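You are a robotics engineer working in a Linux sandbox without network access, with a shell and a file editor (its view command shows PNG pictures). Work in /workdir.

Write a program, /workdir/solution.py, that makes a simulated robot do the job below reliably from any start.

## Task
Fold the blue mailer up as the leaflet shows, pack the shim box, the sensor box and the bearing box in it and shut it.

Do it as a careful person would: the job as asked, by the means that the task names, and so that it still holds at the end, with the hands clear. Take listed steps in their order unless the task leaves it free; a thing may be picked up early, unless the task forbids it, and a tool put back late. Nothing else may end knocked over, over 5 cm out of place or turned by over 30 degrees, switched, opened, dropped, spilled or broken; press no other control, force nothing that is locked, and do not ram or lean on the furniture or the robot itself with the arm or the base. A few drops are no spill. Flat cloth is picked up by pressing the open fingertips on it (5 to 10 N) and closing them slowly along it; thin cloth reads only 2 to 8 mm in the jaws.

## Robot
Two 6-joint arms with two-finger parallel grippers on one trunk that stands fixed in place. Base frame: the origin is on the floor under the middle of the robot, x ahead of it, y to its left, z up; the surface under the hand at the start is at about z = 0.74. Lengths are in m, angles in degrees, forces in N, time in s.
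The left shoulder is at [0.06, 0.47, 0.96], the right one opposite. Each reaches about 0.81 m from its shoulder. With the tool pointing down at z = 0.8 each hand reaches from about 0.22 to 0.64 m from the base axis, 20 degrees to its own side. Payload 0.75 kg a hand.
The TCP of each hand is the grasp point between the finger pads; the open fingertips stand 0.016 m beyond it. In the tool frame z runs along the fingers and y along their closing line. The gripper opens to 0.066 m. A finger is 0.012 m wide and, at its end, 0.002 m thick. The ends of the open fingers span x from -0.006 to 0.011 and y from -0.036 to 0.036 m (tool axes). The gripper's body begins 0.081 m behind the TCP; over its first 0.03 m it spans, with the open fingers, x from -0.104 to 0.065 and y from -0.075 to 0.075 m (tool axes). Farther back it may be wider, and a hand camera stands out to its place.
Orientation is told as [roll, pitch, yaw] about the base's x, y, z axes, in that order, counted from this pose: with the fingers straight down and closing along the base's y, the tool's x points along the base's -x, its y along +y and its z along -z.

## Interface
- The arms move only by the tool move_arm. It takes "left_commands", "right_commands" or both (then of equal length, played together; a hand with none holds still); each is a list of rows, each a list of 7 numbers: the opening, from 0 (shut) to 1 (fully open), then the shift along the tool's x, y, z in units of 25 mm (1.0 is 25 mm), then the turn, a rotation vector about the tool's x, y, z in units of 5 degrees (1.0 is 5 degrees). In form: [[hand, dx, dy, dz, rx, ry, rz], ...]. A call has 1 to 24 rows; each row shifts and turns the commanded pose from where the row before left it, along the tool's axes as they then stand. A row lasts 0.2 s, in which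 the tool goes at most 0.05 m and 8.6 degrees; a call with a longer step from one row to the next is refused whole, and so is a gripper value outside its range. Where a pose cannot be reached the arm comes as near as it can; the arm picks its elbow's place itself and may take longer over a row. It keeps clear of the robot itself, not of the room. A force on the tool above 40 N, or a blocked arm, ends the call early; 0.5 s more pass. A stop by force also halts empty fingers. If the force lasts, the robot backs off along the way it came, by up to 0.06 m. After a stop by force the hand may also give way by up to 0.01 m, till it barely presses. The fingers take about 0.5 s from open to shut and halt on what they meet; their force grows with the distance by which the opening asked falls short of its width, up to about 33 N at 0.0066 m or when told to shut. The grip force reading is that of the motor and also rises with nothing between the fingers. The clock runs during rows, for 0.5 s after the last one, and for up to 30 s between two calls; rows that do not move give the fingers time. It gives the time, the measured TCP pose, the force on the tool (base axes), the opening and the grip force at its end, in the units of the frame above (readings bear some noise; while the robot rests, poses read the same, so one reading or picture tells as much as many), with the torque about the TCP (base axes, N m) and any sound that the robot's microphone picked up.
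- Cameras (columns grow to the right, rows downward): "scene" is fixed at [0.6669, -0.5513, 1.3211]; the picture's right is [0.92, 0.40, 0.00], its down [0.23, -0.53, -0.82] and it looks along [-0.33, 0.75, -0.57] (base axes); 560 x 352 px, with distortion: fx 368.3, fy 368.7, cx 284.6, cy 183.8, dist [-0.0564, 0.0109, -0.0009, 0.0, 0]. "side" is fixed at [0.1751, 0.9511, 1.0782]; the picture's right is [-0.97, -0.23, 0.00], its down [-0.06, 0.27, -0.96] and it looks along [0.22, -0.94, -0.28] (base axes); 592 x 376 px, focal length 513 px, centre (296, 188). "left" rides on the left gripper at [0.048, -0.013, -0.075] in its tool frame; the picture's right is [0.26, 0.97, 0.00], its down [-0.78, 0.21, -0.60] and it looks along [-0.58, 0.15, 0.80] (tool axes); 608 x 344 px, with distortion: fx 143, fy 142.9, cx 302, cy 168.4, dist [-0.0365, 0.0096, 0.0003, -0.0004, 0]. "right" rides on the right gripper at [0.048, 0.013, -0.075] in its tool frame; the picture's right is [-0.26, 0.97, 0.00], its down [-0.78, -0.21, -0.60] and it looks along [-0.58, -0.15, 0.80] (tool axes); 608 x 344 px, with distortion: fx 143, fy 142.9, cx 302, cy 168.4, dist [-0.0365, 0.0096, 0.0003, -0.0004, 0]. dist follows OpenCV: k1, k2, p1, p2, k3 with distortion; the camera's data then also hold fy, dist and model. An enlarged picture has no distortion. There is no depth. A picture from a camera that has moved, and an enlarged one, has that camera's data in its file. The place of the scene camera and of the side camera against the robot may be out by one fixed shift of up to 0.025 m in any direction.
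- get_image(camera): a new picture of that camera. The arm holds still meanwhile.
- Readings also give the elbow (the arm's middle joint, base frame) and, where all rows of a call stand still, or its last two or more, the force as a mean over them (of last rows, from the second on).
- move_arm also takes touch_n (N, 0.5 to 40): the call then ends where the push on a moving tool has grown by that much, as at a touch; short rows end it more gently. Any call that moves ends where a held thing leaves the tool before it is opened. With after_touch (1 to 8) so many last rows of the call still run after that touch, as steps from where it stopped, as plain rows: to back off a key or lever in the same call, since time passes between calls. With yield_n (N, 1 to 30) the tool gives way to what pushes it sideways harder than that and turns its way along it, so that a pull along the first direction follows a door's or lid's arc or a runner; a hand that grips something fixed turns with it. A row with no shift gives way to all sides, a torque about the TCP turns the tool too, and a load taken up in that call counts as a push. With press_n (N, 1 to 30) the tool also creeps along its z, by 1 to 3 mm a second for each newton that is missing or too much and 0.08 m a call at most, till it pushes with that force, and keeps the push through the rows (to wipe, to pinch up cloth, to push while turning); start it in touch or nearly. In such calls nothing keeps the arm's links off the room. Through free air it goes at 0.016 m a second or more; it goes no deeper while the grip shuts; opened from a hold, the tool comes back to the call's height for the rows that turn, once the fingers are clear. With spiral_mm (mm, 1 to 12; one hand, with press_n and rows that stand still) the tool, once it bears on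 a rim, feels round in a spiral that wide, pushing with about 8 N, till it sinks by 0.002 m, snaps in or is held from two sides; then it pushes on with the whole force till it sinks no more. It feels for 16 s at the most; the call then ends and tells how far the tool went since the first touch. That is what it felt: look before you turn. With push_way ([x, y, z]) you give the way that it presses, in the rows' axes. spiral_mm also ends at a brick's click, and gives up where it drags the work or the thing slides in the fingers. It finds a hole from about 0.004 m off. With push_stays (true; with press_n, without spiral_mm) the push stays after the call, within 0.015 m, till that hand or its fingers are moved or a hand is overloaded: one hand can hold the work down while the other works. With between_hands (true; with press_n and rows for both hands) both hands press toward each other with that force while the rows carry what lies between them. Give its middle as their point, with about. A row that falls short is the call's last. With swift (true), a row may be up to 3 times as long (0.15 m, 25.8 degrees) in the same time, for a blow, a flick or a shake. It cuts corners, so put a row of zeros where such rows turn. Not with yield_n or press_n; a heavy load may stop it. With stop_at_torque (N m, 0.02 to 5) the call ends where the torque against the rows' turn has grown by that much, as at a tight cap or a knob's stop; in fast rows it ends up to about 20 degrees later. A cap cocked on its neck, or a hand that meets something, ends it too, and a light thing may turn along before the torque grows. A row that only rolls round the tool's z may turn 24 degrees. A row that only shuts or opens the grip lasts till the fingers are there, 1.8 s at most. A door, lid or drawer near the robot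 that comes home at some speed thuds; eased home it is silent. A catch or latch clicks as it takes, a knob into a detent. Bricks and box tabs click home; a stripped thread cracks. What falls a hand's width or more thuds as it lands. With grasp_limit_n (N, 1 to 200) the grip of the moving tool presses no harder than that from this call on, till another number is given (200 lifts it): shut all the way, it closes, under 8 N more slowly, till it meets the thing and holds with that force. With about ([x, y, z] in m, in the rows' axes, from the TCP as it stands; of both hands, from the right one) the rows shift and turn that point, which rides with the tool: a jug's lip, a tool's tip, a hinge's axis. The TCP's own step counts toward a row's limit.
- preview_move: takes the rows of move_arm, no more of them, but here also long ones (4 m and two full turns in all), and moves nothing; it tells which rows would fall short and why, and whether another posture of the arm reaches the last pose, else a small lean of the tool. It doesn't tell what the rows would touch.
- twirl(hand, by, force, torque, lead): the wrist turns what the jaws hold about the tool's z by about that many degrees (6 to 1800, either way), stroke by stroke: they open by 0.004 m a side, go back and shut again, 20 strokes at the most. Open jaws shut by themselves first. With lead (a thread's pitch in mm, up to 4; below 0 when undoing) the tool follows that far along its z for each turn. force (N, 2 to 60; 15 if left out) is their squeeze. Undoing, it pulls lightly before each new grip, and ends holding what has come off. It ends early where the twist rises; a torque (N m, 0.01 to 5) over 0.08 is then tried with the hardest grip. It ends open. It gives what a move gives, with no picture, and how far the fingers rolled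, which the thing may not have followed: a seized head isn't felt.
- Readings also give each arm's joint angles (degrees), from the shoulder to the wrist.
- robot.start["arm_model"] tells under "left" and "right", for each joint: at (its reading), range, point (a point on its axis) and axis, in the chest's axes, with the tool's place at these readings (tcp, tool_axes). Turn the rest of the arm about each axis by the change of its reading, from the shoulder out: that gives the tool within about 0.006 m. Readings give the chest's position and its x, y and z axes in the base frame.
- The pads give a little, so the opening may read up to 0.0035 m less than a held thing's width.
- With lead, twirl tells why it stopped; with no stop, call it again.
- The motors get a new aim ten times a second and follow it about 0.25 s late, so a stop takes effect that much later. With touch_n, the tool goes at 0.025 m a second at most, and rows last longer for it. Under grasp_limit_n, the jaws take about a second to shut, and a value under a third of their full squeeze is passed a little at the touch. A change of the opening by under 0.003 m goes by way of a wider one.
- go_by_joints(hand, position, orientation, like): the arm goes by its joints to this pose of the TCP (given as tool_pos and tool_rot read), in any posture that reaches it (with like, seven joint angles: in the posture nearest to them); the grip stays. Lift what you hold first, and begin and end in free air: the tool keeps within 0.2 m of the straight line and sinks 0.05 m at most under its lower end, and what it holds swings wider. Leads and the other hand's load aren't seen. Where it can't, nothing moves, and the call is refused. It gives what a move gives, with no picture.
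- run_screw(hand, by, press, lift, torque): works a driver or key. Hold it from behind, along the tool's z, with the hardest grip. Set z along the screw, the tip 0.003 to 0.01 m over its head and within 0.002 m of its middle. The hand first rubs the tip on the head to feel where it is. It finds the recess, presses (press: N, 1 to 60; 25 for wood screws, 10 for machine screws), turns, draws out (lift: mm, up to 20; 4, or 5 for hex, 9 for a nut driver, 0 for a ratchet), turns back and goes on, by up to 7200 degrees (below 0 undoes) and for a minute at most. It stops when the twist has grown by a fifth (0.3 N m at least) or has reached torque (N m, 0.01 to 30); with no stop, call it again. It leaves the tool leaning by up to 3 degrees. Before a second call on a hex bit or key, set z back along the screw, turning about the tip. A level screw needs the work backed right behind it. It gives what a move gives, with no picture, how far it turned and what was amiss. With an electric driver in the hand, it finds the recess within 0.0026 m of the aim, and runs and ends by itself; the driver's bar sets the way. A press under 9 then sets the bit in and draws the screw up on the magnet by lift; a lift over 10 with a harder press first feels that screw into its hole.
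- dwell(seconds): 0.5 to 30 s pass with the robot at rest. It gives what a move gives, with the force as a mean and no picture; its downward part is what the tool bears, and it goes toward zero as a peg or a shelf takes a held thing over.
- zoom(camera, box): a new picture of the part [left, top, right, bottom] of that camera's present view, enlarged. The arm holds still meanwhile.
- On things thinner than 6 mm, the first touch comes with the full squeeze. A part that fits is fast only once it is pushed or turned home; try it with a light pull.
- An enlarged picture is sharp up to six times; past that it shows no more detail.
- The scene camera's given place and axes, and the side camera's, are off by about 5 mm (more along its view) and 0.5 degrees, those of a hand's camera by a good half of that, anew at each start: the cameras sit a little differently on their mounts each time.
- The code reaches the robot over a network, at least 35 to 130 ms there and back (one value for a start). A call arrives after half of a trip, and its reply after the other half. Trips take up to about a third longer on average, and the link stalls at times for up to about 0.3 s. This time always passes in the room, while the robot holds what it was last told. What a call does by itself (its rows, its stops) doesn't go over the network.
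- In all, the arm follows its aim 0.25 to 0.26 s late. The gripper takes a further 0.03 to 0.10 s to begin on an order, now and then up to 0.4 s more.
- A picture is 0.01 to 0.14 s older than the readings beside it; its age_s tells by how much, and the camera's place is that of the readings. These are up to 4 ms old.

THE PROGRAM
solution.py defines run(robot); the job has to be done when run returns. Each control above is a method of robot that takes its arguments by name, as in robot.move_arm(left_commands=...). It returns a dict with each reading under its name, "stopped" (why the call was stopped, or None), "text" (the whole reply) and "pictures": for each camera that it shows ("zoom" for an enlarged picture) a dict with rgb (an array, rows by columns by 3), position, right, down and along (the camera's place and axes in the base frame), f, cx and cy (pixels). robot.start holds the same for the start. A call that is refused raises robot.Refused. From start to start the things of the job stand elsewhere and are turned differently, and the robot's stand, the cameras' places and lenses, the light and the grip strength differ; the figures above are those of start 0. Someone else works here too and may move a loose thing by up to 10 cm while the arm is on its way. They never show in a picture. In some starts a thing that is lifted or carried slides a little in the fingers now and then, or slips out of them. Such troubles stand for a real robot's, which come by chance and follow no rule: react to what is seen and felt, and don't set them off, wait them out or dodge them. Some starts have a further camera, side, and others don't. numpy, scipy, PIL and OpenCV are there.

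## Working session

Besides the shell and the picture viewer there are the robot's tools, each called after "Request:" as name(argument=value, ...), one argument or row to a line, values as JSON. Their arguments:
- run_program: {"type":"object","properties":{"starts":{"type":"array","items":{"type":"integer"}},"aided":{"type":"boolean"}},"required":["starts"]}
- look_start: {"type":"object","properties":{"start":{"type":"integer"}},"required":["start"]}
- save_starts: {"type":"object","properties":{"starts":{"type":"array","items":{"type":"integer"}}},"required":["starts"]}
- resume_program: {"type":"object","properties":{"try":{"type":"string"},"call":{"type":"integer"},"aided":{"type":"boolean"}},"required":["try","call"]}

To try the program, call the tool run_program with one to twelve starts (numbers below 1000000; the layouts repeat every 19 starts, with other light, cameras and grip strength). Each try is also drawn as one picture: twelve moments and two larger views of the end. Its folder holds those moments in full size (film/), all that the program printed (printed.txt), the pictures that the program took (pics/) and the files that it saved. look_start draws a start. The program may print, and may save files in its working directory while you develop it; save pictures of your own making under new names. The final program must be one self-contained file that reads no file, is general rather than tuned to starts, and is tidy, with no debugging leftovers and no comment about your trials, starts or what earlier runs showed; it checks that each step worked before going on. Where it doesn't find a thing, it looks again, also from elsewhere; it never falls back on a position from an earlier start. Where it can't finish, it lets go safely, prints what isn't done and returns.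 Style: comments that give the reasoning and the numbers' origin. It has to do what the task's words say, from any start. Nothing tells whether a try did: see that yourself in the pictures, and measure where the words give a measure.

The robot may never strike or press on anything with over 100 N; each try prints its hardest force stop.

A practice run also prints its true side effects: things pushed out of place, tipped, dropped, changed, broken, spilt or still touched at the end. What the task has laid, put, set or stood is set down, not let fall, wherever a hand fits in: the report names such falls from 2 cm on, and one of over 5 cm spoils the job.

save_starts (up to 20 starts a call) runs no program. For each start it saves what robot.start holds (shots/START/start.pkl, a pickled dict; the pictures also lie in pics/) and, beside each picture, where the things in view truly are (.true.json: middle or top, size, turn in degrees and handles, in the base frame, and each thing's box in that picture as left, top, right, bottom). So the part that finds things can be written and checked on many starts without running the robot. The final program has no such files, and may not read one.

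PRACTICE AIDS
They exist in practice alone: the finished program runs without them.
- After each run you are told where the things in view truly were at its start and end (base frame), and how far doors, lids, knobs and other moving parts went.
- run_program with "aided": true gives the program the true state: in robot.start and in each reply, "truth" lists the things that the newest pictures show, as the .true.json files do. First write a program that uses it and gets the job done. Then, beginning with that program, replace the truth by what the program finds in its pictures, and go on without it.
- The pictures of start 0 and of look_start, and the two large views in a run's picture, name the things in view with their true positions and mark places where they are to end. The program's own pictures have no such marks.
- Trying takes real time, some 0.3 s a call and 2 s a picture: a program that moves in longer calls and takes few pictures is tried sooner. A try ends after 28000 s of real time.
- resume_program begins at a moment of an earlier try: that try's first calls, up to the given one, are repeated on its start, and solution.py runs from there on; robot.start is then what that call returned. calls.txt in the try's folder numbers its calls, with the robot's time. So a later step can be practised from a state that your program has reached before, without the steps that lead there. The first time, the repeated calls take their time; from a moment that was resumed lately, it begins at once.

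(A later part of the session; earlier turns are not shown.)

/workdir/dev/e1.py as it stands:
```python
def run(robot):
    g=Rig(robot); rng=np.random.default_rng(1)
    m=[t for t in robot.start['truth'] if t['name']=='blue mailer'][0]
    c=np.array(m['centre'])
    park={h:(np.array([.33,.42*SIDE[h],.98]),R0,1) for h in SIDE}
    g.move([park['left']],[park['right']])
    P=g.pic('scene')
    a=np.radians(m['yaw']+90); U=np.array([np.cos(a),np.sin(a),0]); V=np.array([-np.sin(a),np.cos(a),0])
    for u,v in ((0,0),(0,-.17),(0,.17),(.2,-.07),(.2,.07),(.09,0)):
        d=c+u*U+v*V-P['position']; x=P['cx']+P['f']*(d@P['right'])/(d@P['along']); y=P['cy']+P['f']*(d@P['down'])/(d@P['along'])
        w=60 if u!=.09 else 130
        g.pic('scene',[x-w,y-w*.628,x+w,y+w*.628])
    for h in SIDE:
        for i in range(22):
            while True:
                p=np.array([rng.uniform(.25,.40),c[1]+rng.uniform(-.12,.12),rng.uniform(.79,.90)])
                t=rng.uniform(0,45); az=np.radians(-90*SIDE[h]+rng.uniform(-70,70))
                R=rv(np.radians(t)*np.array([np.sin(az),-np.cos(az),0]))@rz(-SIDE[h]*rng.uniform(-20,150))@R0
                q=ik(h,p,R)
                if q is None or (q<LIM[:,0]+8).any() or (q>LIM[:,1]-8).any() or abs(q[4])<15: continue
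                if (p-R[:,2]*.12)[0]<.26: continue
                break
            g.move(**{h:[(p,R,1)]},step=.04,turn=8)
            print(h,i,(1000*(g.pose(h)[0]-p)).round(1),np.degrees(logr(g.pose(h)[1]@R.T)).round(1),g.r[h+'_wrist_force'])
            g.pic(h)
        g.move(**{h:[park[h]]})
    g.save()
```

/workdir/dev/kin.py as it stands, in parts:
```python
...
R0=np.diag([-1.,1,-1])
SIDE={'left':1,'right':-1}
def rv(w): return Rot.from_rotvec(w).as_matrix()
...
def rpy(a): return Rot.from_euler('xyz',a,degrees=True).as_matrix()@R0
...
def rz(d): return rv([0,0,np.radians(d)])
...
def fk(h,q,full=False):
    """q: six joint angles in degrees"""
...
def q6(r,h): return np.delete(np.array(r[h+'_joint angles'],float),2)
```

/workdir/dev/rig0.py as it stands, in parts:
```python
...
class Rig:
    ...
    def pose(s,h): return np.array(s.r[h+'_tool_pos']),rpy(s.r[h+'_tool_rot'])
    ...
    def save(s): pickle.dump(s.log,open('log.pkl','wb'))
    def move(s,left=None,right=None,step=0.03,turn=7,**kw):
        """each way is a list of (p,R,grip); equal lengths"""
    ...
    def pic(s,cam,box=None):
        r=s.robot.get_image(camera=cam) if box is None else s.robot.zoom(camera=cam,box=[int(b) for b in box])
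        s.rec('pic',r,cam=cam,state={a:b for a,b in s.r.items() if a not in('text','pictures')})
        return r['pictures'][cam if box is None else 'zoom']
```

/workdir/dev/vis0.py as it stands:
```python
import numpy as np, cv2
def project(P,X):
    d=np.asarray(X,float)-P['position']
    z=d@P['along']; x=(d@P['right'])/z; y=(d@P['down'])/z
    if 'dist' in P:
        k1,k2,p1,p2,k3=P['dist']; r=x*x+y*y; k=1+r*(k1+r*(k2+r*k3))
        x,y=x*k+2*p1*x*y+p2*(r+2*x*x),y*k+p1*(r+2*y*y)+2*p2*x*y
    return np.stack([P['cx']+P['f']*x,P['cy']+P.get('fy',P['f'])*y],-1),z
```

View /workdir/v/a.png

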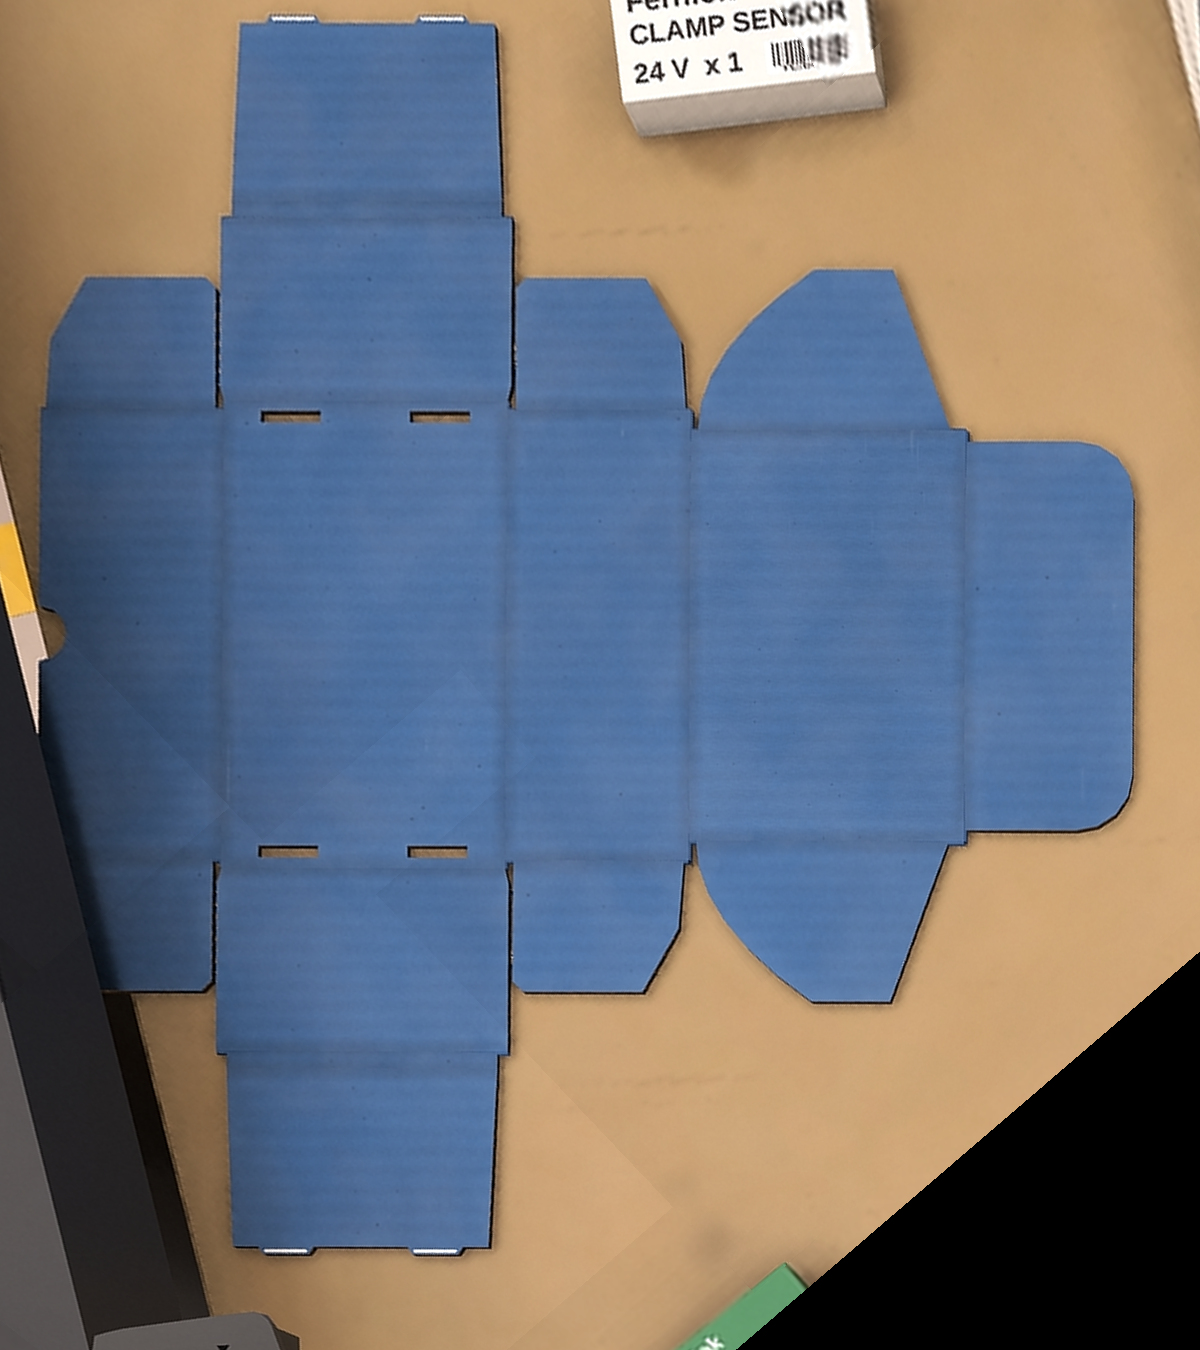

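View /workdir/v/b.png

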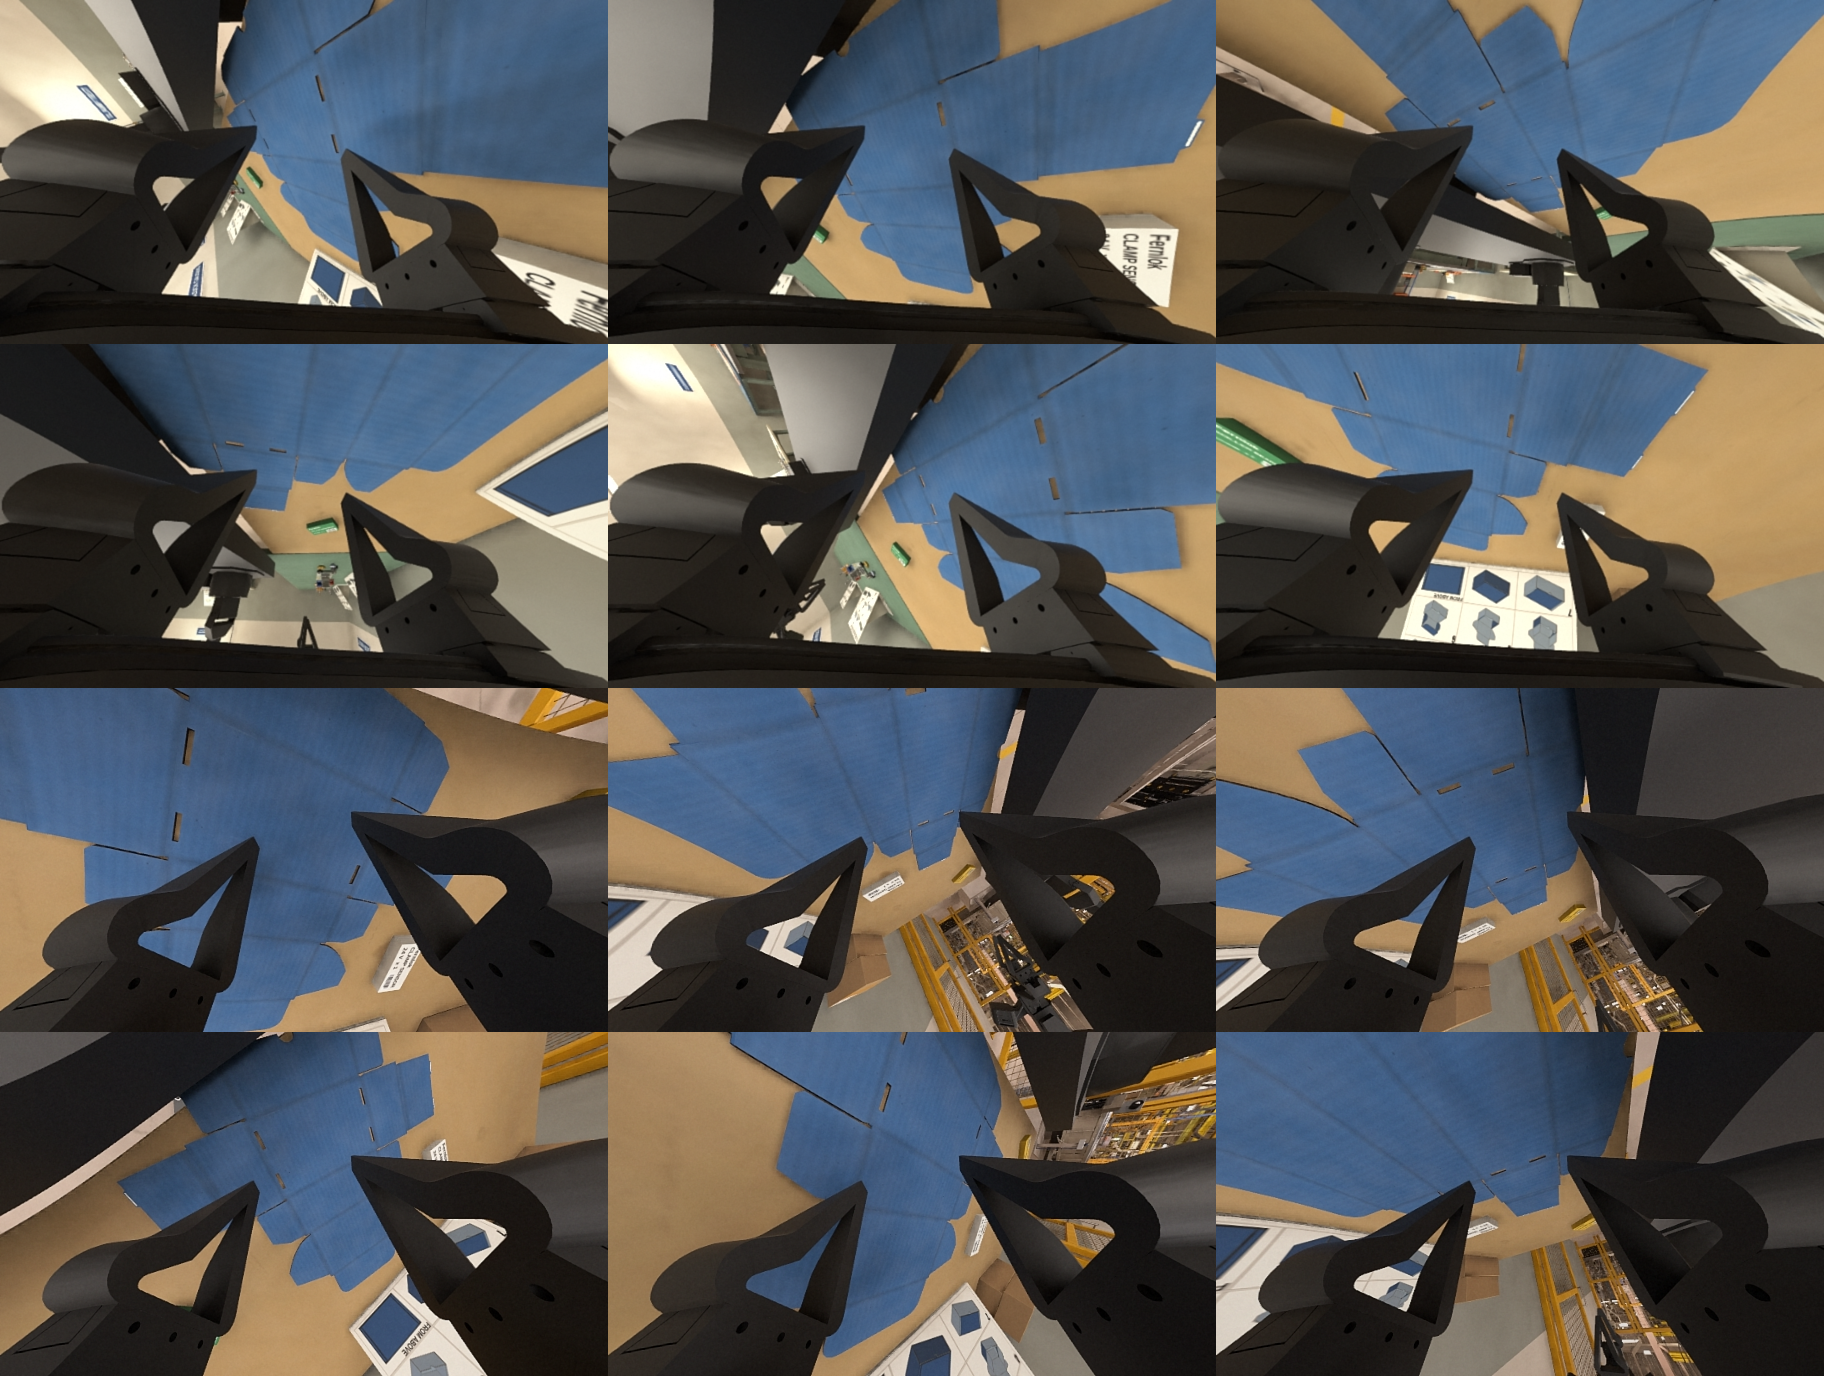

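```bash
cd /workdir; cat > dev/blank0.py <<'EOF'
import numpy as np, cv2
from kin import *
from vis0 import project
from scipy.ndimage import map_coordinates
HALF=[(-129.5,10.5),(-129.5,90),(-127,90),(-125.5,117),(-111.5,142.5),(-64.5,142.5),(-60,138),(-58,138),(-58,167),(-53.7,167),(-51,245),
      (51,245),(53.7,167),(58,167),(58,138),(60,138),(64.5,142.5),(111.5,142.5),(125.5,117),(127,90),(129.5,90),(129.5,82.5),(131.5,82.5),(133,90),(138,104),(149,120),(163,134),(178.5,146.3),(210.5,146.3),(232,82.5),(239.3,82.5),(239.3,77.7),(283.5,77.7),(292,76),(299,71.3),(303.8,64),(305.5,55.7)]
OUT=np.array(HALF+[(u,-v) for u,v in HALF[::-1]])/1000
TH=.003
def samples(step=.004):
    P=[];N=[];I=[]
    for i in range(len(OUT)-1):
        a,b=OUT[i],OUT[i+1]; L=np.linalg.norm(b-a)
        if L<.007: continue
        t=(b-a)/L; n=np.array([-t[1],t[0]])
        for s in np.linspace(.003,L-.003,max(1,int((L-.006)/step)+1)):
            p=a+s*t
            if abs(p[1])>.244 and .017<abs(p[0])<.043: continue
            P.append(p);N.append(n);I.append(i)
    return np.array(P),np.array(N),np.array(I)
SP,SN,SI=samples()
def cam_of(P): return np.array(P['position']),np.array([P['right'],P['down'],P['along']]).T
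def with_cam(P,p,R):
    Q=dict(P); Q['position']=p; Q['right'],Q['down'],Q['along']=R.T; return Q
def frame(c,a): return np.array([c[0],c[1],.74]),rv([0,0,a])
def edges(P,F,w):
    t,R=F; rgb=P['rgb'].astype(np.float32)
    N=np.c_[SN,np.zeros(len(SN))]@R.T; X=np.c_[SP,np.zeros(len(SP))]@R.T+t
    seen=((P['position']-X)*N).sum(1)>0
    X[:,2]+=np.where(seen,0,TH)
    T=np.cross(N,[0,0,1.])
    px,z=project(P,X); d=project(P,X+T*1e-4)[0]-px; n=np.c_[-d[:,1],d[:,0]]; n/=np.linalg.norm(n,axis=1)[:,None]+1e-12
    n*=np.sign(((project(P,X+N*1e-4)[0]-px)*n).sum(1))[:,None]
    H,W=rgb.shape[:2]
    ok=(z>.03)&(px[:,0]>3)&(px[:,0]<W-4)&(px[:,1]>3)&(px[:,1]<H-4)&(np.linalg.norm((X-P['position']),axis=1)<z*2.9)
    X,px,n,idx=X[ok],px[ok],n[ok],np.nonzero(ok)[0]
    s=np.arange(-w-4,w+4.01,.5); q=px[:,None]+s[None,:,None]*n[:,None]
    r,g,b=[map_coordinates(rgb[...,c],[q[...,1],q[...,0]],order=1,mode='nearest') for c in range(3)]
    blue=(b-r)/(b+r+20)
    gr=np.zeros_like(r); gr[:,2:-2]=r[:,4:]-r[:,:-4]
    good=np.zeros(r.shape,bool); good[:,8:-8]=(blue[:,:-16]>.1)&(blue[:,15:-1]<-.08)&(blue[:,12:-4]<-.05)&(r[:,12:-4]>70)
    sc=np.where(good,gr,0)*np.exp(-.5*(s/(w*.8))**2)
    k=sc.argmax(1); i=np.arange(len(k)); ok=sc[i,k]>15
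    k=np.clip(k,4,len(s)-5)
    win=k[:,None]+np.arange(-3,4); G=np.maximum(gr[i[:,None],win]-.4*gr[i,k][:,None],0)
    off=(G*s[win]).sum(1)/(G.sum(1)+1e-9)
    return X[ok],(px+off[:,None]*n)[ok],n[ok],idx[ok]
def pnp(P,F,ws=(22,16,12,8,5,3,3),prior=(.02,.06)):
    p0,Rc=cam_of(P); x=np.zeros(6); sig=np.repeat(prior,3)
    piv=p0
    def cam(x): return with_cam(P,p0+x[:3],rv(x[3:])@Rc)
    for w in ws:
        X,m,n,idx=edges(cam(x),F,w)
        if len(X)<15: return None
        f=lambda x:((project(cam(x),X)[0]-m)*n).sum(1)
        for it in range(4):
            r=f(x); J=np.array([(f(x+1e-6*e)-r)/1e-6 for e in np.eye(6)]).T
            c=max(.5,w/4); W=1/(1+(r/c)**2)**1.5/(c*2)**2
            Hs=J.T@(J*W[:,None])+np.diag(1/sig**2)
            x=x-np.linalg.solve(Hs,J.T@(W*r)+x/sig**2)
    r=f(x)
    return dict(cam=cam(x),x=x,r=r,X=X,m=m,n=n,idx=idx,cov=np.linalg.inv(Hs))
def truth_frame(tr):
    th={t['name']:t for t in tr}; c=np.array(th['blue mailer']['centre'][:2])
    K={'back wall':(93,0),'front wall':(-93,0),'lid':(184.4,0)}
    for s,sg in (('left',1),('right',-1)):
        K.update({s+' inner wall':(0,209*sg),s+' wall top':(0,169.9*sg),s+' outer wall':(0,130*sg),s+' back ear':(91.6,115.1*sg),s+' front ear':(-91.6,115.1*sg),s+' lid wing':(184.1,109.1*sg)})
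    A=[(0,0)];B=[c]
    for k,v in K.items():
        t=th.get('blue mailer '+k)
        if t and abs(t['centre'][2]-.741)<.001: A.append(v);B.append(t['centre'][:2])
    A=np.array(A)/1000;B=np.array(B); a=A-A.mean(0);b=B-B.mean(0)
    ang=np.arctan2((a[:,0]*b[:,1]-a[:,1]*b[:,0]).sum(),(a*b).sum()) if len(A)>3 else np.radians(th['blue mailer']['yaw']+90)
    return frame(B.mean(0)-(rv([0,0,ang])[:2,:2]@A.mean(0)),ang)
EOF
python3 - <<'EOF'
import sys; sys.path.insert(0,'dev')
from blank0 import *
import pickle
np.set_printoptions(precision=1,suppress=True,linewidth=170)
res={}
for s in (3,14):
    L=pickle.load(open(f'runs/004_start{s}/log.pkl','rb'))
    F=truth_frame(L[0]['r']['truth']); out=[]
    for e in L:
        if e['kind']!='pic' or e['cam']=='scene': continue
        P=e['r']['pictures'][e['cam']]; o=pnp(P,F)
        if o is None: print('fail');continue
        h=e['cam']; p,R=np.array(e['state'][h+'_tool_pos']),rpy(e['state'][h+'_tool_rot'])
        dt=rv(o['x'][3:])@(p-P['position'])+P['position']+o['x'][:3]-p
        if s==3 or len(out)%4==0: print(s,h[0],len(o['r']),'%.2f'%np.median(abs(o['r'])),'cam',o['x'][:3]*1000,np.degrees(o['x'][3:]),'tcp',dt*1000,'sd',np.sqrt(np.diag(o['cov']))[:3]*1000)
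        out.append((e,o))
    res[s]=(F,out)
pickle.dump(res,open('v/pnp.pkl','wb'))
EOF
```

```text
3 l 221 0.07 cam [6.1 7.6 6.2] [-2.2  1.1 -0.5] tcp [4.5 5.7 8.6] sd [0.6 0.9 0.7]
3 l 184 0.10 cam [4.6 9.2 7.2] [ 0.3  2.7 -0.8] tcp [0.5 9.3 5.8] sd [0.9 1.3 0.5]
3 l 214 0.11 cam [5.6 8.3 8.1] [-0.7  2.4 -0.7] tcp [1.8 7.2 7.9] sd [0.4 0.6 0.3]
3 l 141 0.09 cam [6.5 8.3 4.2] [ 0.5  2.3 -0.7] tcp [3.4 9.3 5.2] sd [2.3 1.7 0.9]
3 l 213 0.16 cam [5.9 6.6 4. ] [-0.5  2.5 -1. ] tcp [2.3 6.9 6.4] sd [0.6 0.6 0.4]
3 l 111 0.10 cam [ 6.7 10.9  1.4] [ 0.1  1.8 -0.7] tcp [ 4.4 11.2  1.9] sd [1.9 2.4 3. ]
3 l 155 0.08 cam [7.2 9.4 4.2] [ 0.2  2.2 -1.1] tcp [3.8 9.7 4.2] sd [2.2 1.8 1. ]
3 l 154 0.10 cam [8.2 5.8 5.3] [-1.5  2.  -1. ] tcp [5.6 5.6 8.4] sd [3.4 2.2 2.8]
3 l 183 0.11 cam [7.4 8.2 6.5] [-1.8  1.8 -1. ] tcp [4.5 6.6 8.8] sd [1.1 0.8 0.6]
3 l 187 0.13 cam [7.3 6.6 4.6] [ 0.5  2.9 -1. ] tcp [2.8 7.7 5.7] sd [0.9 1.2 0.3]
3 l 200 0.12 cam [1.5 9.2 6.9] [ 0.3  2.3 -0.5] tcp [-1.4  9.1  4.6] sd [0.7 0.9 0.5]
3 l 177 0.12 cam [4.9 9.9 8.3] [ 0.5  2.7 -1.1] tcp [0.7 9.9 6.4] sd [0.7 0.9 0.3]
3 l 205 0.11 cam [ 2.6 10.1  7.4] [-0.1  2.3 -0.9] tcp [-0.5  9.2  5.4] sd [0.7 1.  0.4]
3 l 165 0.15 cam [ 4.1 11.1  5.9] [ 0.7  2.1 -0.7] tcp [ 1.3 11.2  3.8] sd [0.7 1.  0.5]
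3 l 200 0.09 cam [3.4 9.1 7.2] [-0.2  2.2 -0.7] tcp [0.2 8.3 5.8] sd [0.9 1.2 0.8]
3 l 95 0.09 cam [5.9 9.1 5.7] [ 0.2  2.1 -0.8] tcp [2.6 9.2 5. ] sd [3.2 2.1 3.5]
3 l 216 0.11 cam [5.2 7.7 3.2] [-0.8  1.7 -0.9] tcp [2.7 7.4 4.9] sd [0.7 0.6 0.5]
3 l 171 0.16 cam [4.5 9.1 8.7] [-0.7  2.3 -1. ] tcp [0.9 7.6 7.8] sd [0.4 0.6 0.2]
3 l 193 0.15 cam [3.1 7.7 6.8] [-1.2  1.5 -0.8] tcp [0.9 5.6 6.3] sd [0.4 0.7 0.5]
3 l 104 0.11 cam [7.  8.4 5. ] [-1.5  1.9 -1.2] tcp [4.1 8.1 8.1] sd [2.8 3.8 1.6]
3 l 142 0.07 cam [7.1 5.7 4.3] [-1.2  1.7 -0.8] tcp [5.1 5.7 7.1] sd [2.1 1.1 0.8]
3 l 169 0.13 cam [5.8 6.7 3.9] [-0.2  2.4 -0.8] tcp [2.5 7.  5.7] sd [0.7 0.8 0.5]
3 r 141 0.13 cam [ 0.5  7.  -1.1] [-1.1  1.2 -6.3] tcp [ 1.2  3.2 -2. ] sd [0.5 1.1 0.3]
3 r 167 0.08 cam [1.3 6.  0.6] [ 4.5  2.  -4.8] tcp [ 2.6  1.1 -0.2] sd [0.4 1.8 0.7]
3 r 180 0.08 cam [-4.8  5.2  0.3] [-0.7  2.4 -5.9] tcp [ 0.3  4.9 -0.4] sd [0.9 1.  0.7]
3 r 85 0.10 cam [-1.3  6.7 -0.2] [ 1.8  2.5 -5.9] tcp [ 2.2  4.1 -0.3] sd [3.1 2.  1.6]
3 r 180 0.09 cam [-3.9  5.7 -0.5] [-0.2  1.8 -6.4] tcp [ 1.1  4.7 -1. ] sd [0.5 0.8 0.7]
3 r 128 0.11 cam [-3.5  5.6  1.1] [ 1.   3.9 -5.4] tcp [1.7 4.6 1.3] sd [1.4 1.7 1.4]
3 r 229 0.08 cam [5.8 4.3 0.1] [ 0.   3.  -6.2] tcp [ 3.1  0.9 -1.5] sd [0.7 0.7 0.5]
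3 r 157 0.08 cam [4.  3.5 0.7] [ 2.7  1.2 -5.9] tcp [ 1.7 -0.2 -1.1] sd [1.  2.4 0.7]
3 r 197 0.11 cam [0.4 6.7 0.4] [-1.4  3.3 -5.5] tcp [ 2.8  3.6 -2.1] sd [0.5 0.4 0.7]
3 r 116 0.12 cam [-7.7  0.7  1.1] [-1.4  3.  -5.8] tcp [-2.   4.5  1.7] sd [2.3 1.  1.4]
3 r 141 0.08 cam [-1.9  5.8 -0. ] [ 1.5  2.9 -5.8] tcp [2.6 4.2 0.4] sd [3.  2.7 1.7]
3 r 134 0.07 cam [-2.5  6.6  2. ] [-0.6  3.9 -5.2] tcp [3.1 5.4 0.5] sd [0.6 1.8 0.9]
3 r 144 0.12 cam [ 4.6  3.  -1.9] [ 0.4  0.4 -6.7] tcp [ 1.1 -0.2 -2.3] sd [1.  1.  1.2]
3 r 191 0.09 cam [ 4.4  4.5 -1.3] [ 1.1  0.3 -6.6] tcp [ 1.8  0.5 -1.9] sd [0.6 0.9 0.4]
3 r 145 0.09 cam [-5.4  2.3 -2.6] [ 1.6  1.8 -6.1] tcp [-0.8  4.4 -0.7] sd [2.4 1.7 1.3]
3 r 166 0.08 cam [-3.1  5.1 -2.2] [ 3.8  3.  -5.1] tcp [1.8 3.3 0.4] sd [1.4 1.8 1.1]
3 r 216 0.08 cam [-2.6  6.4  0.1] [ 1.2  2.7 -6.1] tcp [2.3 4.1 0.1] sd [0.6 0.7 0.5]
3 r 138 0.07 cam [3.  5.7 2. ] [ 0.9  4.1 -5.2] tcp [ 4.9  2.1 -0.4] sd [2.2 2.1 1.7]
3 r 220 0.09 cam [5.8 4.4 0.5] [ 1.   2.9 -6.2] tcp [ 3.3  1.1 -1.4] sd [0.4 0.6 0.3]
3 r 210 0.11 cam [-5.2  5.1  1.1] [-2.   2.2 -5.5] tcp [-0.2  5.5 -0.6] sd [0.6 0.6 0.6]
3 r 199 0.14 cam [-3.1  6.1 -1.7] [ 1.5  1.4 -6.4] tcp [ 1.2  4.1 -1.2] sd [0.7 1.2 0.5]
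3 r 201 0.08 cam [ 5.1  4.  -0.5] [ 0.7  1.  -6.4] tcp [ 2.   0.6 -1.4] sd [0.9 1.1 0.5]
14 l 208 0.07 cam [4.9 0.7 2.3] [-1.8  1.  -0.9] tcp [ 2.9 -1.   4.3] sd [0.4 0.4 0.5]
14 l 164 0.10 cam [2.9 1.5 0.3] [ 0.2  2.2 -1.2] tcp [-0.4  2.6  1.8] sd [0.9 1.1 0.5]
14 l 160 0.08 cam [5.  1.5 1.7] [-1.5  1.2 -1.1] tcp [2.5 0.2 3.7] sd [2.9 2.3 1. ]
14 l 201 0.08 cam [5.6 5.4 1.6] [ 0.2  1.3 -1.1] tcp [3.7 4.8 0.4] sd [0.6 1.1 0.4]
14 l 195 0.10 cam [ 2.9  0.5 -0.8] [-0.3  1.7 -1.4] tcp [-0.3  0.8  0.2] sd [1.8 1.6 1.2]
14 l 118 0.07 cam [ 2.7 -1.5  0.8] [-0.7  1.5 -1.5] tcp [-0.1 -0.7  2.8] sd [2.4 0.9 1.1]
14 r 184 0.07 cam [-1.5 -0.3 -3.5] [-0.6 -1.   0.6] tcp [-1.2 -0.9 -4.4] sd [0.7 0.9 0.6]
14 r 261 0.08 cam [-2.4  1.1 -3.9] [-1.3 -0.9  1.4] tcp [-1.5  0.1 -3.8] sd [0.6 0.8 0.6]
14 r 144 0.06 cam [-0.5  0.1 -3.4] [-0.7 -1.2  1.2] tcp [-1.   0.  -3.7] sd [2.6 2.4 2.6]
14 r 158 0.07 cam [ 0.6 -1.5 -2.7] [-0.6 -1.1  1. ] tcp [ 0.9 -2.3 -3.5] sd [2.4 1.6 1.9]
14 r 247 0.09 cam [-2.4  1.  -4.2] [-1.2 -1.2  1.3] tcp [-1.1  0.5 -3.6] sd [0.3 0.7 0.3]
```

```bash
cd /workdir; cat > dev/fit1.py <<'EOF'
import sys; sys.path.insert(0,'dev')
from blank0 import *
import pickle
from scipy.optimize import least_squares
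np.set_printoptions(precision=2,suppress=True,linewidth=170)
res=pickle.load(open('v/pnp.pkl','rb'))
def grav(h,q):
    p,R,pts,ax=fk(h,q,True)
    # rough masses: upper arm, forearm, wrist, gripper
    ms=[(.80,(pts[1]+pts[2])/2+ (pts[2]-pts[1])*.18,1),(.32,(pts[2]+pts[3])/2,2),(.41,(pts[3]+pts[4])/2,3),(.12,pts[4]+R[:,2]*.04,4),(.65,pts[4]+R[:,2]*.11-R[:,0]*.01,5)]
    t=np.zeros(6)
    for m,c,k in ms:
        for j in range(k+1): t[j]+=ax[j]@np.cross(c-pts[j],[0,0,-9.81*m])
    return t
for s,(F,out) in res.items():
  for h in SIDE:
    D=[(e,o) for e,o in out if e['cam']==h]
    pre=[]
    for i,(e,o) in enumerate(D):
        P=e['r']['pictures'][h]; q=q6(e['state'],h); p,R=np.array(e['state'][h+'_tool_pos']),rpy(e['state'][h+'_tool_rot'])
        pc,Rc=cam_of(P); pf,Rf=fk(h,q)
        qp=q6(D[i-1][0]['state'],h) if i else q
        pre.append((P,q,Rf.T@(pc-pf),Rf.T@Rc,grav(h,q),np.sign(q-qp),o))
    for model in (1,2,3,4):
        def cams(x):
            for P,q,tc,Rc,g,sg,o in pre:
                dq=x[:6].copy()
                if model>=2: dq+=x[12:18]*g
                if model>=3: dq+=x[18:24]*np.tanh(g/.05)
                if model>=4: dq+=x[24:30]*sg
                p,R=fk(h,q+dq)
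                yield with_cam(P,p+R@(tc+x[6:9]/1000),R@rv(np.radians(x[9:12]))@Rc),o
        def f(x): return np.concatenate([((project(c,o['X'])[0]-o['m'])*o['n']).sum(1) for c,o in cams(x)]+[x*.3])
        x=least_squares(f,np.zeros(30)).x
        x=least_squares(f,x,loss='soft_l1',f_scale=.3).x
        r=f(x); dd=np.array([np.linalg.norm(c['position']-o['cam']['position']) for c,o in cams(x)])*1000
        print(s,h,model,'med %.3f'%np.median(abs(r)),'dcam %.2f'%np.median(dd),x[:6],x[6:12],*([x[12:18]] if model>1 else []),*([x[18:24]] if model>2 else []),*([x[24:]] if model>3 else []))
# outline residual by segment, mm
acc={}
for s,(F,out) in res.items():
    for e,o in out:
        c=o['cam']; N=np.c_[SN,np.zeros(len(SN))][o['idx']]@F[1].T
        sc=((project(c,o['X']+N*.001)[0]-project(c,o['X'])[0])*o['n']).sum(1)
        seen=o['X'][:,2]<.7415
        for k,r,a,sn in zip(SI[o['idx']],o['r'],sc,seen):
            if a>.7: acc.setdefault((min(k,len(OUT)-2-k),sn),[]).append(-r/a)
for k in sorted(acc):
    if len(acc[k])>15: print(k[0],int(k[1]),HALF[min(k[0],len(HALF)-1)],len(acc[k]),'%.2f'%np.median(acc[k]),end=' | ')
EOF
python3 dev/fit1.py
```

```text
3 left 1 med 0.279 dcam 1.68 [-0.94  0.41 -0.42  1.67  2.    3.84] [ 2.22  7.4  -7.93  0.33  0.03  6.01]
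3 left 2 med 0.235 dcam 1.53 [-0.94  0.78 -0.68  1.78  2.11 12.71] [ 2.71 14.76 -8.72  0.18  0.02 14.93] [ 0.   -0.02  0.02  0.01 -0.56  2.08]
3 left 3 med 0.236 dcam 1.50 [-0.95  0.4  -0.34  1.8   2.13 12.38] [ 2.74 14.52 -8.67  0.18  0.01 14.6 ] [ 0.   -0.02  0.02  0.02 -0.34 17.42] [ 0.    0.4  -0.34  0.01 -0.04 -0.89]
3 left 4 med 0.222 dcam 1.41 [-0.99  0.37 -0.22  1.75  2.17  1.66] [ 2.29  5.01 -8.22  0.18  0.    3.88] [-0.   -0.02 -0.05  0.02  0.21 18.94] [ 0.    0.37 -0.22 -0.01 -0.1  -1.02] [ 0.02  0.01 -0.01 -0.05  0.04  0.  ]
3 right 1 med 0.185 dcam 0.84 [-0.07 -0.29  0.27  0.75 -0.57  1.04] [-3.68  2.69  3.49 -0.22 -0.16  5.07]
3 right 2 med 0.158 dcam 0.83 [-0.09 -0.48  0.6   0.78 -0.53  0.49] [-3.84  3.26  3.35 -0.21 -0.16  5.61] [ 0.    0.03 -0.11  0.01 -0.16 -0.98]
3 right 3 med 0.157 dcam 0.82 [-0.09 -0.25  0.31  0.78 -0.53  1.03] [-3.69  2.88  3.32 -0.21 -0.16  5.08] [ 0.    0.03 -0.12 -0.   -0.27  7.5 ] [-0.   -0.25  0.31 -0.    0.03 -0.49]
3 right 4 med 0.149 dcam 0.80 [-0.09 -0.26  0.42  0.76 -0.52  3.13] [-3.13  1.31  3.28 -0.22 -0.16  2.99] [-0.    0.03 -0.19 -0.1  -0.41  1.51] [-0.   -0.26  0.42 -0.    0.06 -0.17] [-0.    0.   -0.01 -0.03 -0.03  0.01]
14 left 1 med 0.322 dcam 1.40 [-0.58  0.79 -0.95  0.65  1.92 -6.65] [-3.02 -2.5  -2.89  0.39 -0.35 -5.09]
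14 left 2 med 0.271 dcam 1.37 [-0.61  1.49 -1.12  0.78  2.08 -0.53] [-1.19  2.27 -4.08  0.33 -0.41  1.12] [-0.   -0.05 -0.04 -0.16 -0.39 -2.81]
14 left 3 med 0.254 dcam 1.34 [-0.61  0.75 -0.58  0.79  2.08 -0.66] [-1.2   2.11 -4.09  0.33 -0.43  0.96] [-0.   -0.05 -0.03 -0.45 -0.64 29.18] [-0.    0.75 -0.58  0.09  0.05 -1.78]
14 left 4 med 0.255 dcam 1.35 [-0.64  0.79 -0.48  0.83  2.1  -1.92] [-1.37  1.1  -3.45  0.32 -0.42 -0.25] [-0.   -0.08 -0.07 -0.26 -0.33 13.18] [ 0.    0.79 -0.48  0.08  0.03 -0.89] [ 0.01  0.02 -0.02 -0.03 -0.01 -0.07]
14 right 1 med 0.433 dcam 1.20 [ 0.18  0.42 -0.2  -1.04  0.29  0.27] [ 0.95  1.14  0.91  0.5  -0.36 -0.86]
14 right 2 med 0.409 dcam 0.93 [ 0.22  0.21 -0.32 -1.08  0.19 -0.  ] [ 0.36  1.11  0.9   0.47 -0.28 -0.45] [ 0.    0.01  0.08  0.03 -0.02 -6.49]
14 right 3 med 0.413 dcam 0.92 [ 0.22  0.02 -0.16 -1.07  0.2   0.23] [ 0.41  0.84  1.44  0.47 -0.27 -0.69] [-0.    0.02  0.09 -0.57  0.42  5.65] [-0.    0.02 -0.16  0.23 -0.07 -0.53]
14 right 4 med 0.338 dcam 0.82 [ 0.25 -0.01  0.   -1.12  0.18 -0.18] [ 0.41  0.84  1.37  0.41 -0.33 -0.32] [-0.    0.03  0.01 -0.68  0.28 -0.09] [-0.   -0.01  0.    0.18 -0.03 -0.2 ] [-0.03 -0.04 -0.09 -0.12 -0.12  0.01]
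0 0 (-129.5, 10.5) 450 -0.05 | 2 0 (-127, 90) 116 0.16 | 3 0 (-125.5, 117) 118 0.15 | 4 0 (-111.5, 142.5) 237 0.01 | 4 1 (-111.5, 142.5) 48 -0.07 | 7 0 (-58, 138) 153 -0.07 | 7 1 (-58, 138) 70 -0.08 | 9 0 (-53.7, 167) 361 0.07 | 9 1 (-53.7, 167) 160 0.05 | 10 0 (-51, 245) 140 -0.13 | 11 0 (51, 245) 304 0.09 | 13 0 (58, 167) 160 -0.03 | 13 1 (58, 167) 23 0.22 | 16 0 (64.5, 142.5) 195 -0.01 | 16 1 (64.5, 142.5) 66 -0.03 | 17 0 (111.5, 142.5) 96 0.12 | 18 0 (125.5, 117) 152 0.13 | 23 1 (133, 90) 81 0.28 | 24 1 (138, 104) 124 0.43 | 25 0 (149, 120) 40 0.10 | 25 1 (149, 120) 78 0.27 | 26 0 (163, 134) 31 -0.20 | 26 1 (163, 134) 64 -0.01 | 27 0 (178.5, 146.3) 77 -0.20 | 28 0 (210.5, 146.3) 56 0.00 | 31 0 (239.3, 77.7) 61 -0.11 | 31 1 (239.3, 77.7) 83 -0.08 | 36 0 (305.5, 55.7) 109 0.08 | 
```

```bash
cd /workdir; cat > dev/e2.py <<'EOF'
def run(robot):
    g=Rig(robot)
    def zoomat(cam,X,w):
        P=robot.start['pictures'][cam]; d=X-P['position']; x=P['cx']+P['f']*(d@P['right'])/(d@P['along']); y=P['cy']+P['f']*(d@P['down'])/(d@P['along'])
        g.pic(cam,[x-w,y-w*.63,x+w,y+w*.63])
    g.move([(np.array([.36,.17,.84]),rz(-60)@R0,1)],[(np.array([.36,-.17,.84]),rz(60)@R0,1)])
    for o in (1,.75,.5,.25,0):
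        g.move([(g.cmd['left'][0],g.cmd['left'][1],o)]*3,[(g.cmd['right'][0],g.cmd['right'][1],o)]*3)
        for h in SIDE:
            g.pic(h); g.pic(h,[200,80,410,200])
    C=robot.start['pictures']['side']['position']
    p=np.array([.36,.30,1.0]); d=C-p; az=np.degrees(np.arctan2(d[1],d[0]))
    g.move([(p,rz(az-90)@R0,1)],[(np.array([.33,-.42,.98]),R0,1)])
    zoomat('side',g.pose('left')[0]+[0,0,.09],170); zoomat('side',g.pose('left')[0]+[0,0,.03],70)
    g.move([(p,rz(az-180)@R0,1)])
    zoomat('side',g.pose('left')[0]+[0,0,.09],170); zoomat('side',g.pose('left')[0]+[0,0,.03],70)
    g.save()
EOF
cat dev/kin.py dev/rig0.py dev/e2.py > solution.py
```

```text
(no output)
```

Request:
run_program(
  starts=[3],
  aided=true,
)

```text
start 3: the program crashed; ended at 13 s after 28 calls; force stops 0; side effects: none; picture: runs/005_start3/film.png
truly, at the start (base frame, m): blue mailer middle [0.298, 0.039, 0.741], turned -104.0 degrees; shim box middle [0.271, 0.462, 0.748], turned -147.0 degrees; blue mailer inside top [0.301, 0.038, 0.743], turned -104.0 degrees; sensor box middle [0.504, 0.224, 0.748], turned -7.0 degrees; bearing box middle [0.38, -0.288, 0.748], turned 25.0 degrees; blue mailer right back ear middle [0.358, -0.095, 0.741], turned to 0.0 degrees (shut 90.0, open 0.0); blue mailer back wall middle [0.388, 0.016, 0.741], turned to -0.0 degrees (shut 90.0, open 0.0); blue mailer right outer wall middle [0.266, -0.087, 0.741], turned to -0.0 degrees (shut 90.0, open 0.0); blue mailer right wall top middle [0.256, -0.126, 0.741], turned to 0.0 degrees (shut 90.0, open 0.0); blue mailer right lid wing middle [0.449, -0.112, 0.741], turned to 0.0 degrees (shut 90.0, open 0.0); blue mailer lid middle [0.476, -0.006, 0.741],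 turned to -0.0 degrees (shut 90.0, open 0.0); blue mailer left inner wall middle [0.349, 0.242, 0.741], turned to 0.0 degrees (shut 90.0, open 0.0); blue mailer right inner wall middle [0.246, -0.164, 0.741], turned to 0.0 degrees (shut 90.0, open 0.0); blue mailer right front ear middle [0.18, -0.05, 0.741], turned to -0.0 degrees (shut 90.0, open 0.0); blue mailer left wall top middle [0.339, 0.204, 0.741], turned to 0.0 degrees (shut 90.0, open 0.0); blue mailer front wall middle [0.208, 0.062, 0.741], turned to -0.0 degrees (shut 90.0, open 0.0)
truly, at the end (base frame, m): blue mailer middle [0.298, 0.039, 0.741], turned -104.0 degrees; shim box middle [0.271, 0.462, 0.748], turned -147.0 degrees; blue mailer inside top [0.301, 0.038, 0.743], turned -104.0 degrees; sensor box middle [0.504, 0.224, 0.748], turned -7.0 degrees; bearing box middle [0.38, -0.288, 0.748], turned 25.0 degrees; blue mailer left inner wall middle [0.349, 0.242, 0.741], turned to 0.0 degrees (shut 90.0, open 0.0); blue mailer left wall top middle [0.339, 0.204, 0.741], turned to 0.0 degrees (shut 90.0, open 0.0); blue mailer left outer wall middle [0.329, 0.165, 0.741], turned to -0.0 degrees (shut 90.0, open 0.0); blue mailer left front ear middle [0.237, 0.173, 0.741], turned to -0.0 degrees (shut 90.0, open 0.0); blue mailer left back ear middle [0.415, 0.128, 0.741], turned to 0.0 degrees (shut 90.0, open 0.0); blue mailer left lid wing middle [0.503, 0.1, 0.741], turned to 0.0 degrees (shut 90.0, open 0.0); blue mailer right inner wall middle [0.246, -0.164, 0.741], turned to 0.0 degrees (shut 90.0, open 0.0); blue mailer front wall middle [0.208, 0.062, 0.741], turned to -0.0 degrees (shut 90.0, open 0.0); blue mailer back wall middle [0.388, 0.016, 0.741], turned to -0.0 degrees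 (shut 90.0, open 0.0); blue mailer right wall top middle [0.256, -0.126, 0.741], turned to 0.0 degrees (shut 90.0, open 0.0); blue mailer right back ear middle [0.358, -0.095, 0.741], turned to 0.0 degrees (shut 90.0, open 0.0)
truly, parts that move: blue mailer right back ear turns from 90 (shut) to 0 (open) degrees: 0 at the start, 0 to 0 on the way, 0 at the end; blue mailer back wall turns from 90 (shut) to 0 (open) degrees: -0 at the start, -0 to -0 on the way, -0 at the end; blue mailer right outer wall turns from 90 (shut) to 0 (open) degrees: -0 at the start, -0 to -0 on the way, -0 at the end; blue mailer right wall top turns from 90 (shut) to 0 (open) degrees: 0 at the start, 0 to 0 on the way, 0 at the end; blue mailer right lid wing turns from 90 (shut) to 0 (open) degrees: 0 at the start, 0 to 0 on the way, 0 at the end; blue mailer lid turns from 90 (shut) to 0 (open) degrees: -0 at the start, -0 to -0 on the way, -0 at the end; blue mailer left inner wall turns from 90 (shut) to 0 (open) degrees: 0 at the start, 0 to 0 on the way, 0 at the end; blue mailer right inner wall turns from 90 (shut) to 0 (open) degrees: 0 at the start, 0 to 0 on the way, 0 at the end
Traceback (most recent call last):
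  File "solution.py", line 94, in run
    zoomat('side',g.pose('left')[0]+[0,0,.09],170); zoomat('side',g.pose('left')[0]+[0,0,.03],70)
    ~~~~~~^^^^^^^^^^^^^^^^^^^^^^^^^^^^^^^^^^^^^^^^
  File "solution.py", line 85, in zoomat
    g.pic(cam,[x-w,y-w*.63,x+w,y+w*.63])
    ~~~~~^^^^^^^^^^^^^^^^^^^^^^^^^^^^^^^
  File "solution.py", line 78, in pic
    r=s.robot.get_image(camera=cam) if box is None else s.robot.zoom(camera=cam,box=[int(b) for b in box])
                                                        ~~~~~~~~~~~~^^^^^^^^^^^^^^^^^^^^^^^^^^^^^^^^^^^^^^
Refused: -35 is not a number from 0 to 376
```

```bash
cd /workdir; python3 - <<'EOF'
import sys; sys.path.insert(0,'dev')
from blank0 import *
import pickle,glob
L=pickle.load(open(sorted(glob.glob('runs/*/log.pkl'))[-1],'rb'))
ps=[e for e in L if e['kind']=='pic']
ims=[]
for e in ps[-4:]:
    P=e['r']['pictures']['zoom']; im=cv2.resize(((P['rgb'][...,::-1]/255.)**.55*255).astype(np.uint8),None,fx=1.6,fy=1.6,interpolation=cv2.INTER_CUBIC)
    p,R=np.array(e['state']['left_tool_pos']),rpy(e['state']['left_tool_rot'])
    ims.append(im); print(P['f'],np.linalg.norm(p-P['position']),R.T@P['along'], 'px/mm',1.6*P['f']/((p-P['position'])@P['along'])/1000)
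cv2.imwrite('v/a.png',np.vstack([np.hstack(ims[:2]),np.hstack(ims[2:])]))
ims=[]
for e in ps[1:20:2]:
    P=e['r']['pictures']['zoom']; im=((P['rgb'][...,::-1]/255.)**.55*255).astype(np.uint8)
    ims.append(im); print(e['cam'],e['state'][e['cam']+'_finger_gap'],P['f'],P['cx'],P['cy'])
cv2.imwrite('v/b.png',np.vstack([np.hstack(ims[0:10:4]),np.hstack(ims[1:10:4])]))
EOF
```

```text
Traceback (most recent call last):
  File "<stdin>", line 8, in <module>
KeyError: 'zoom'
```

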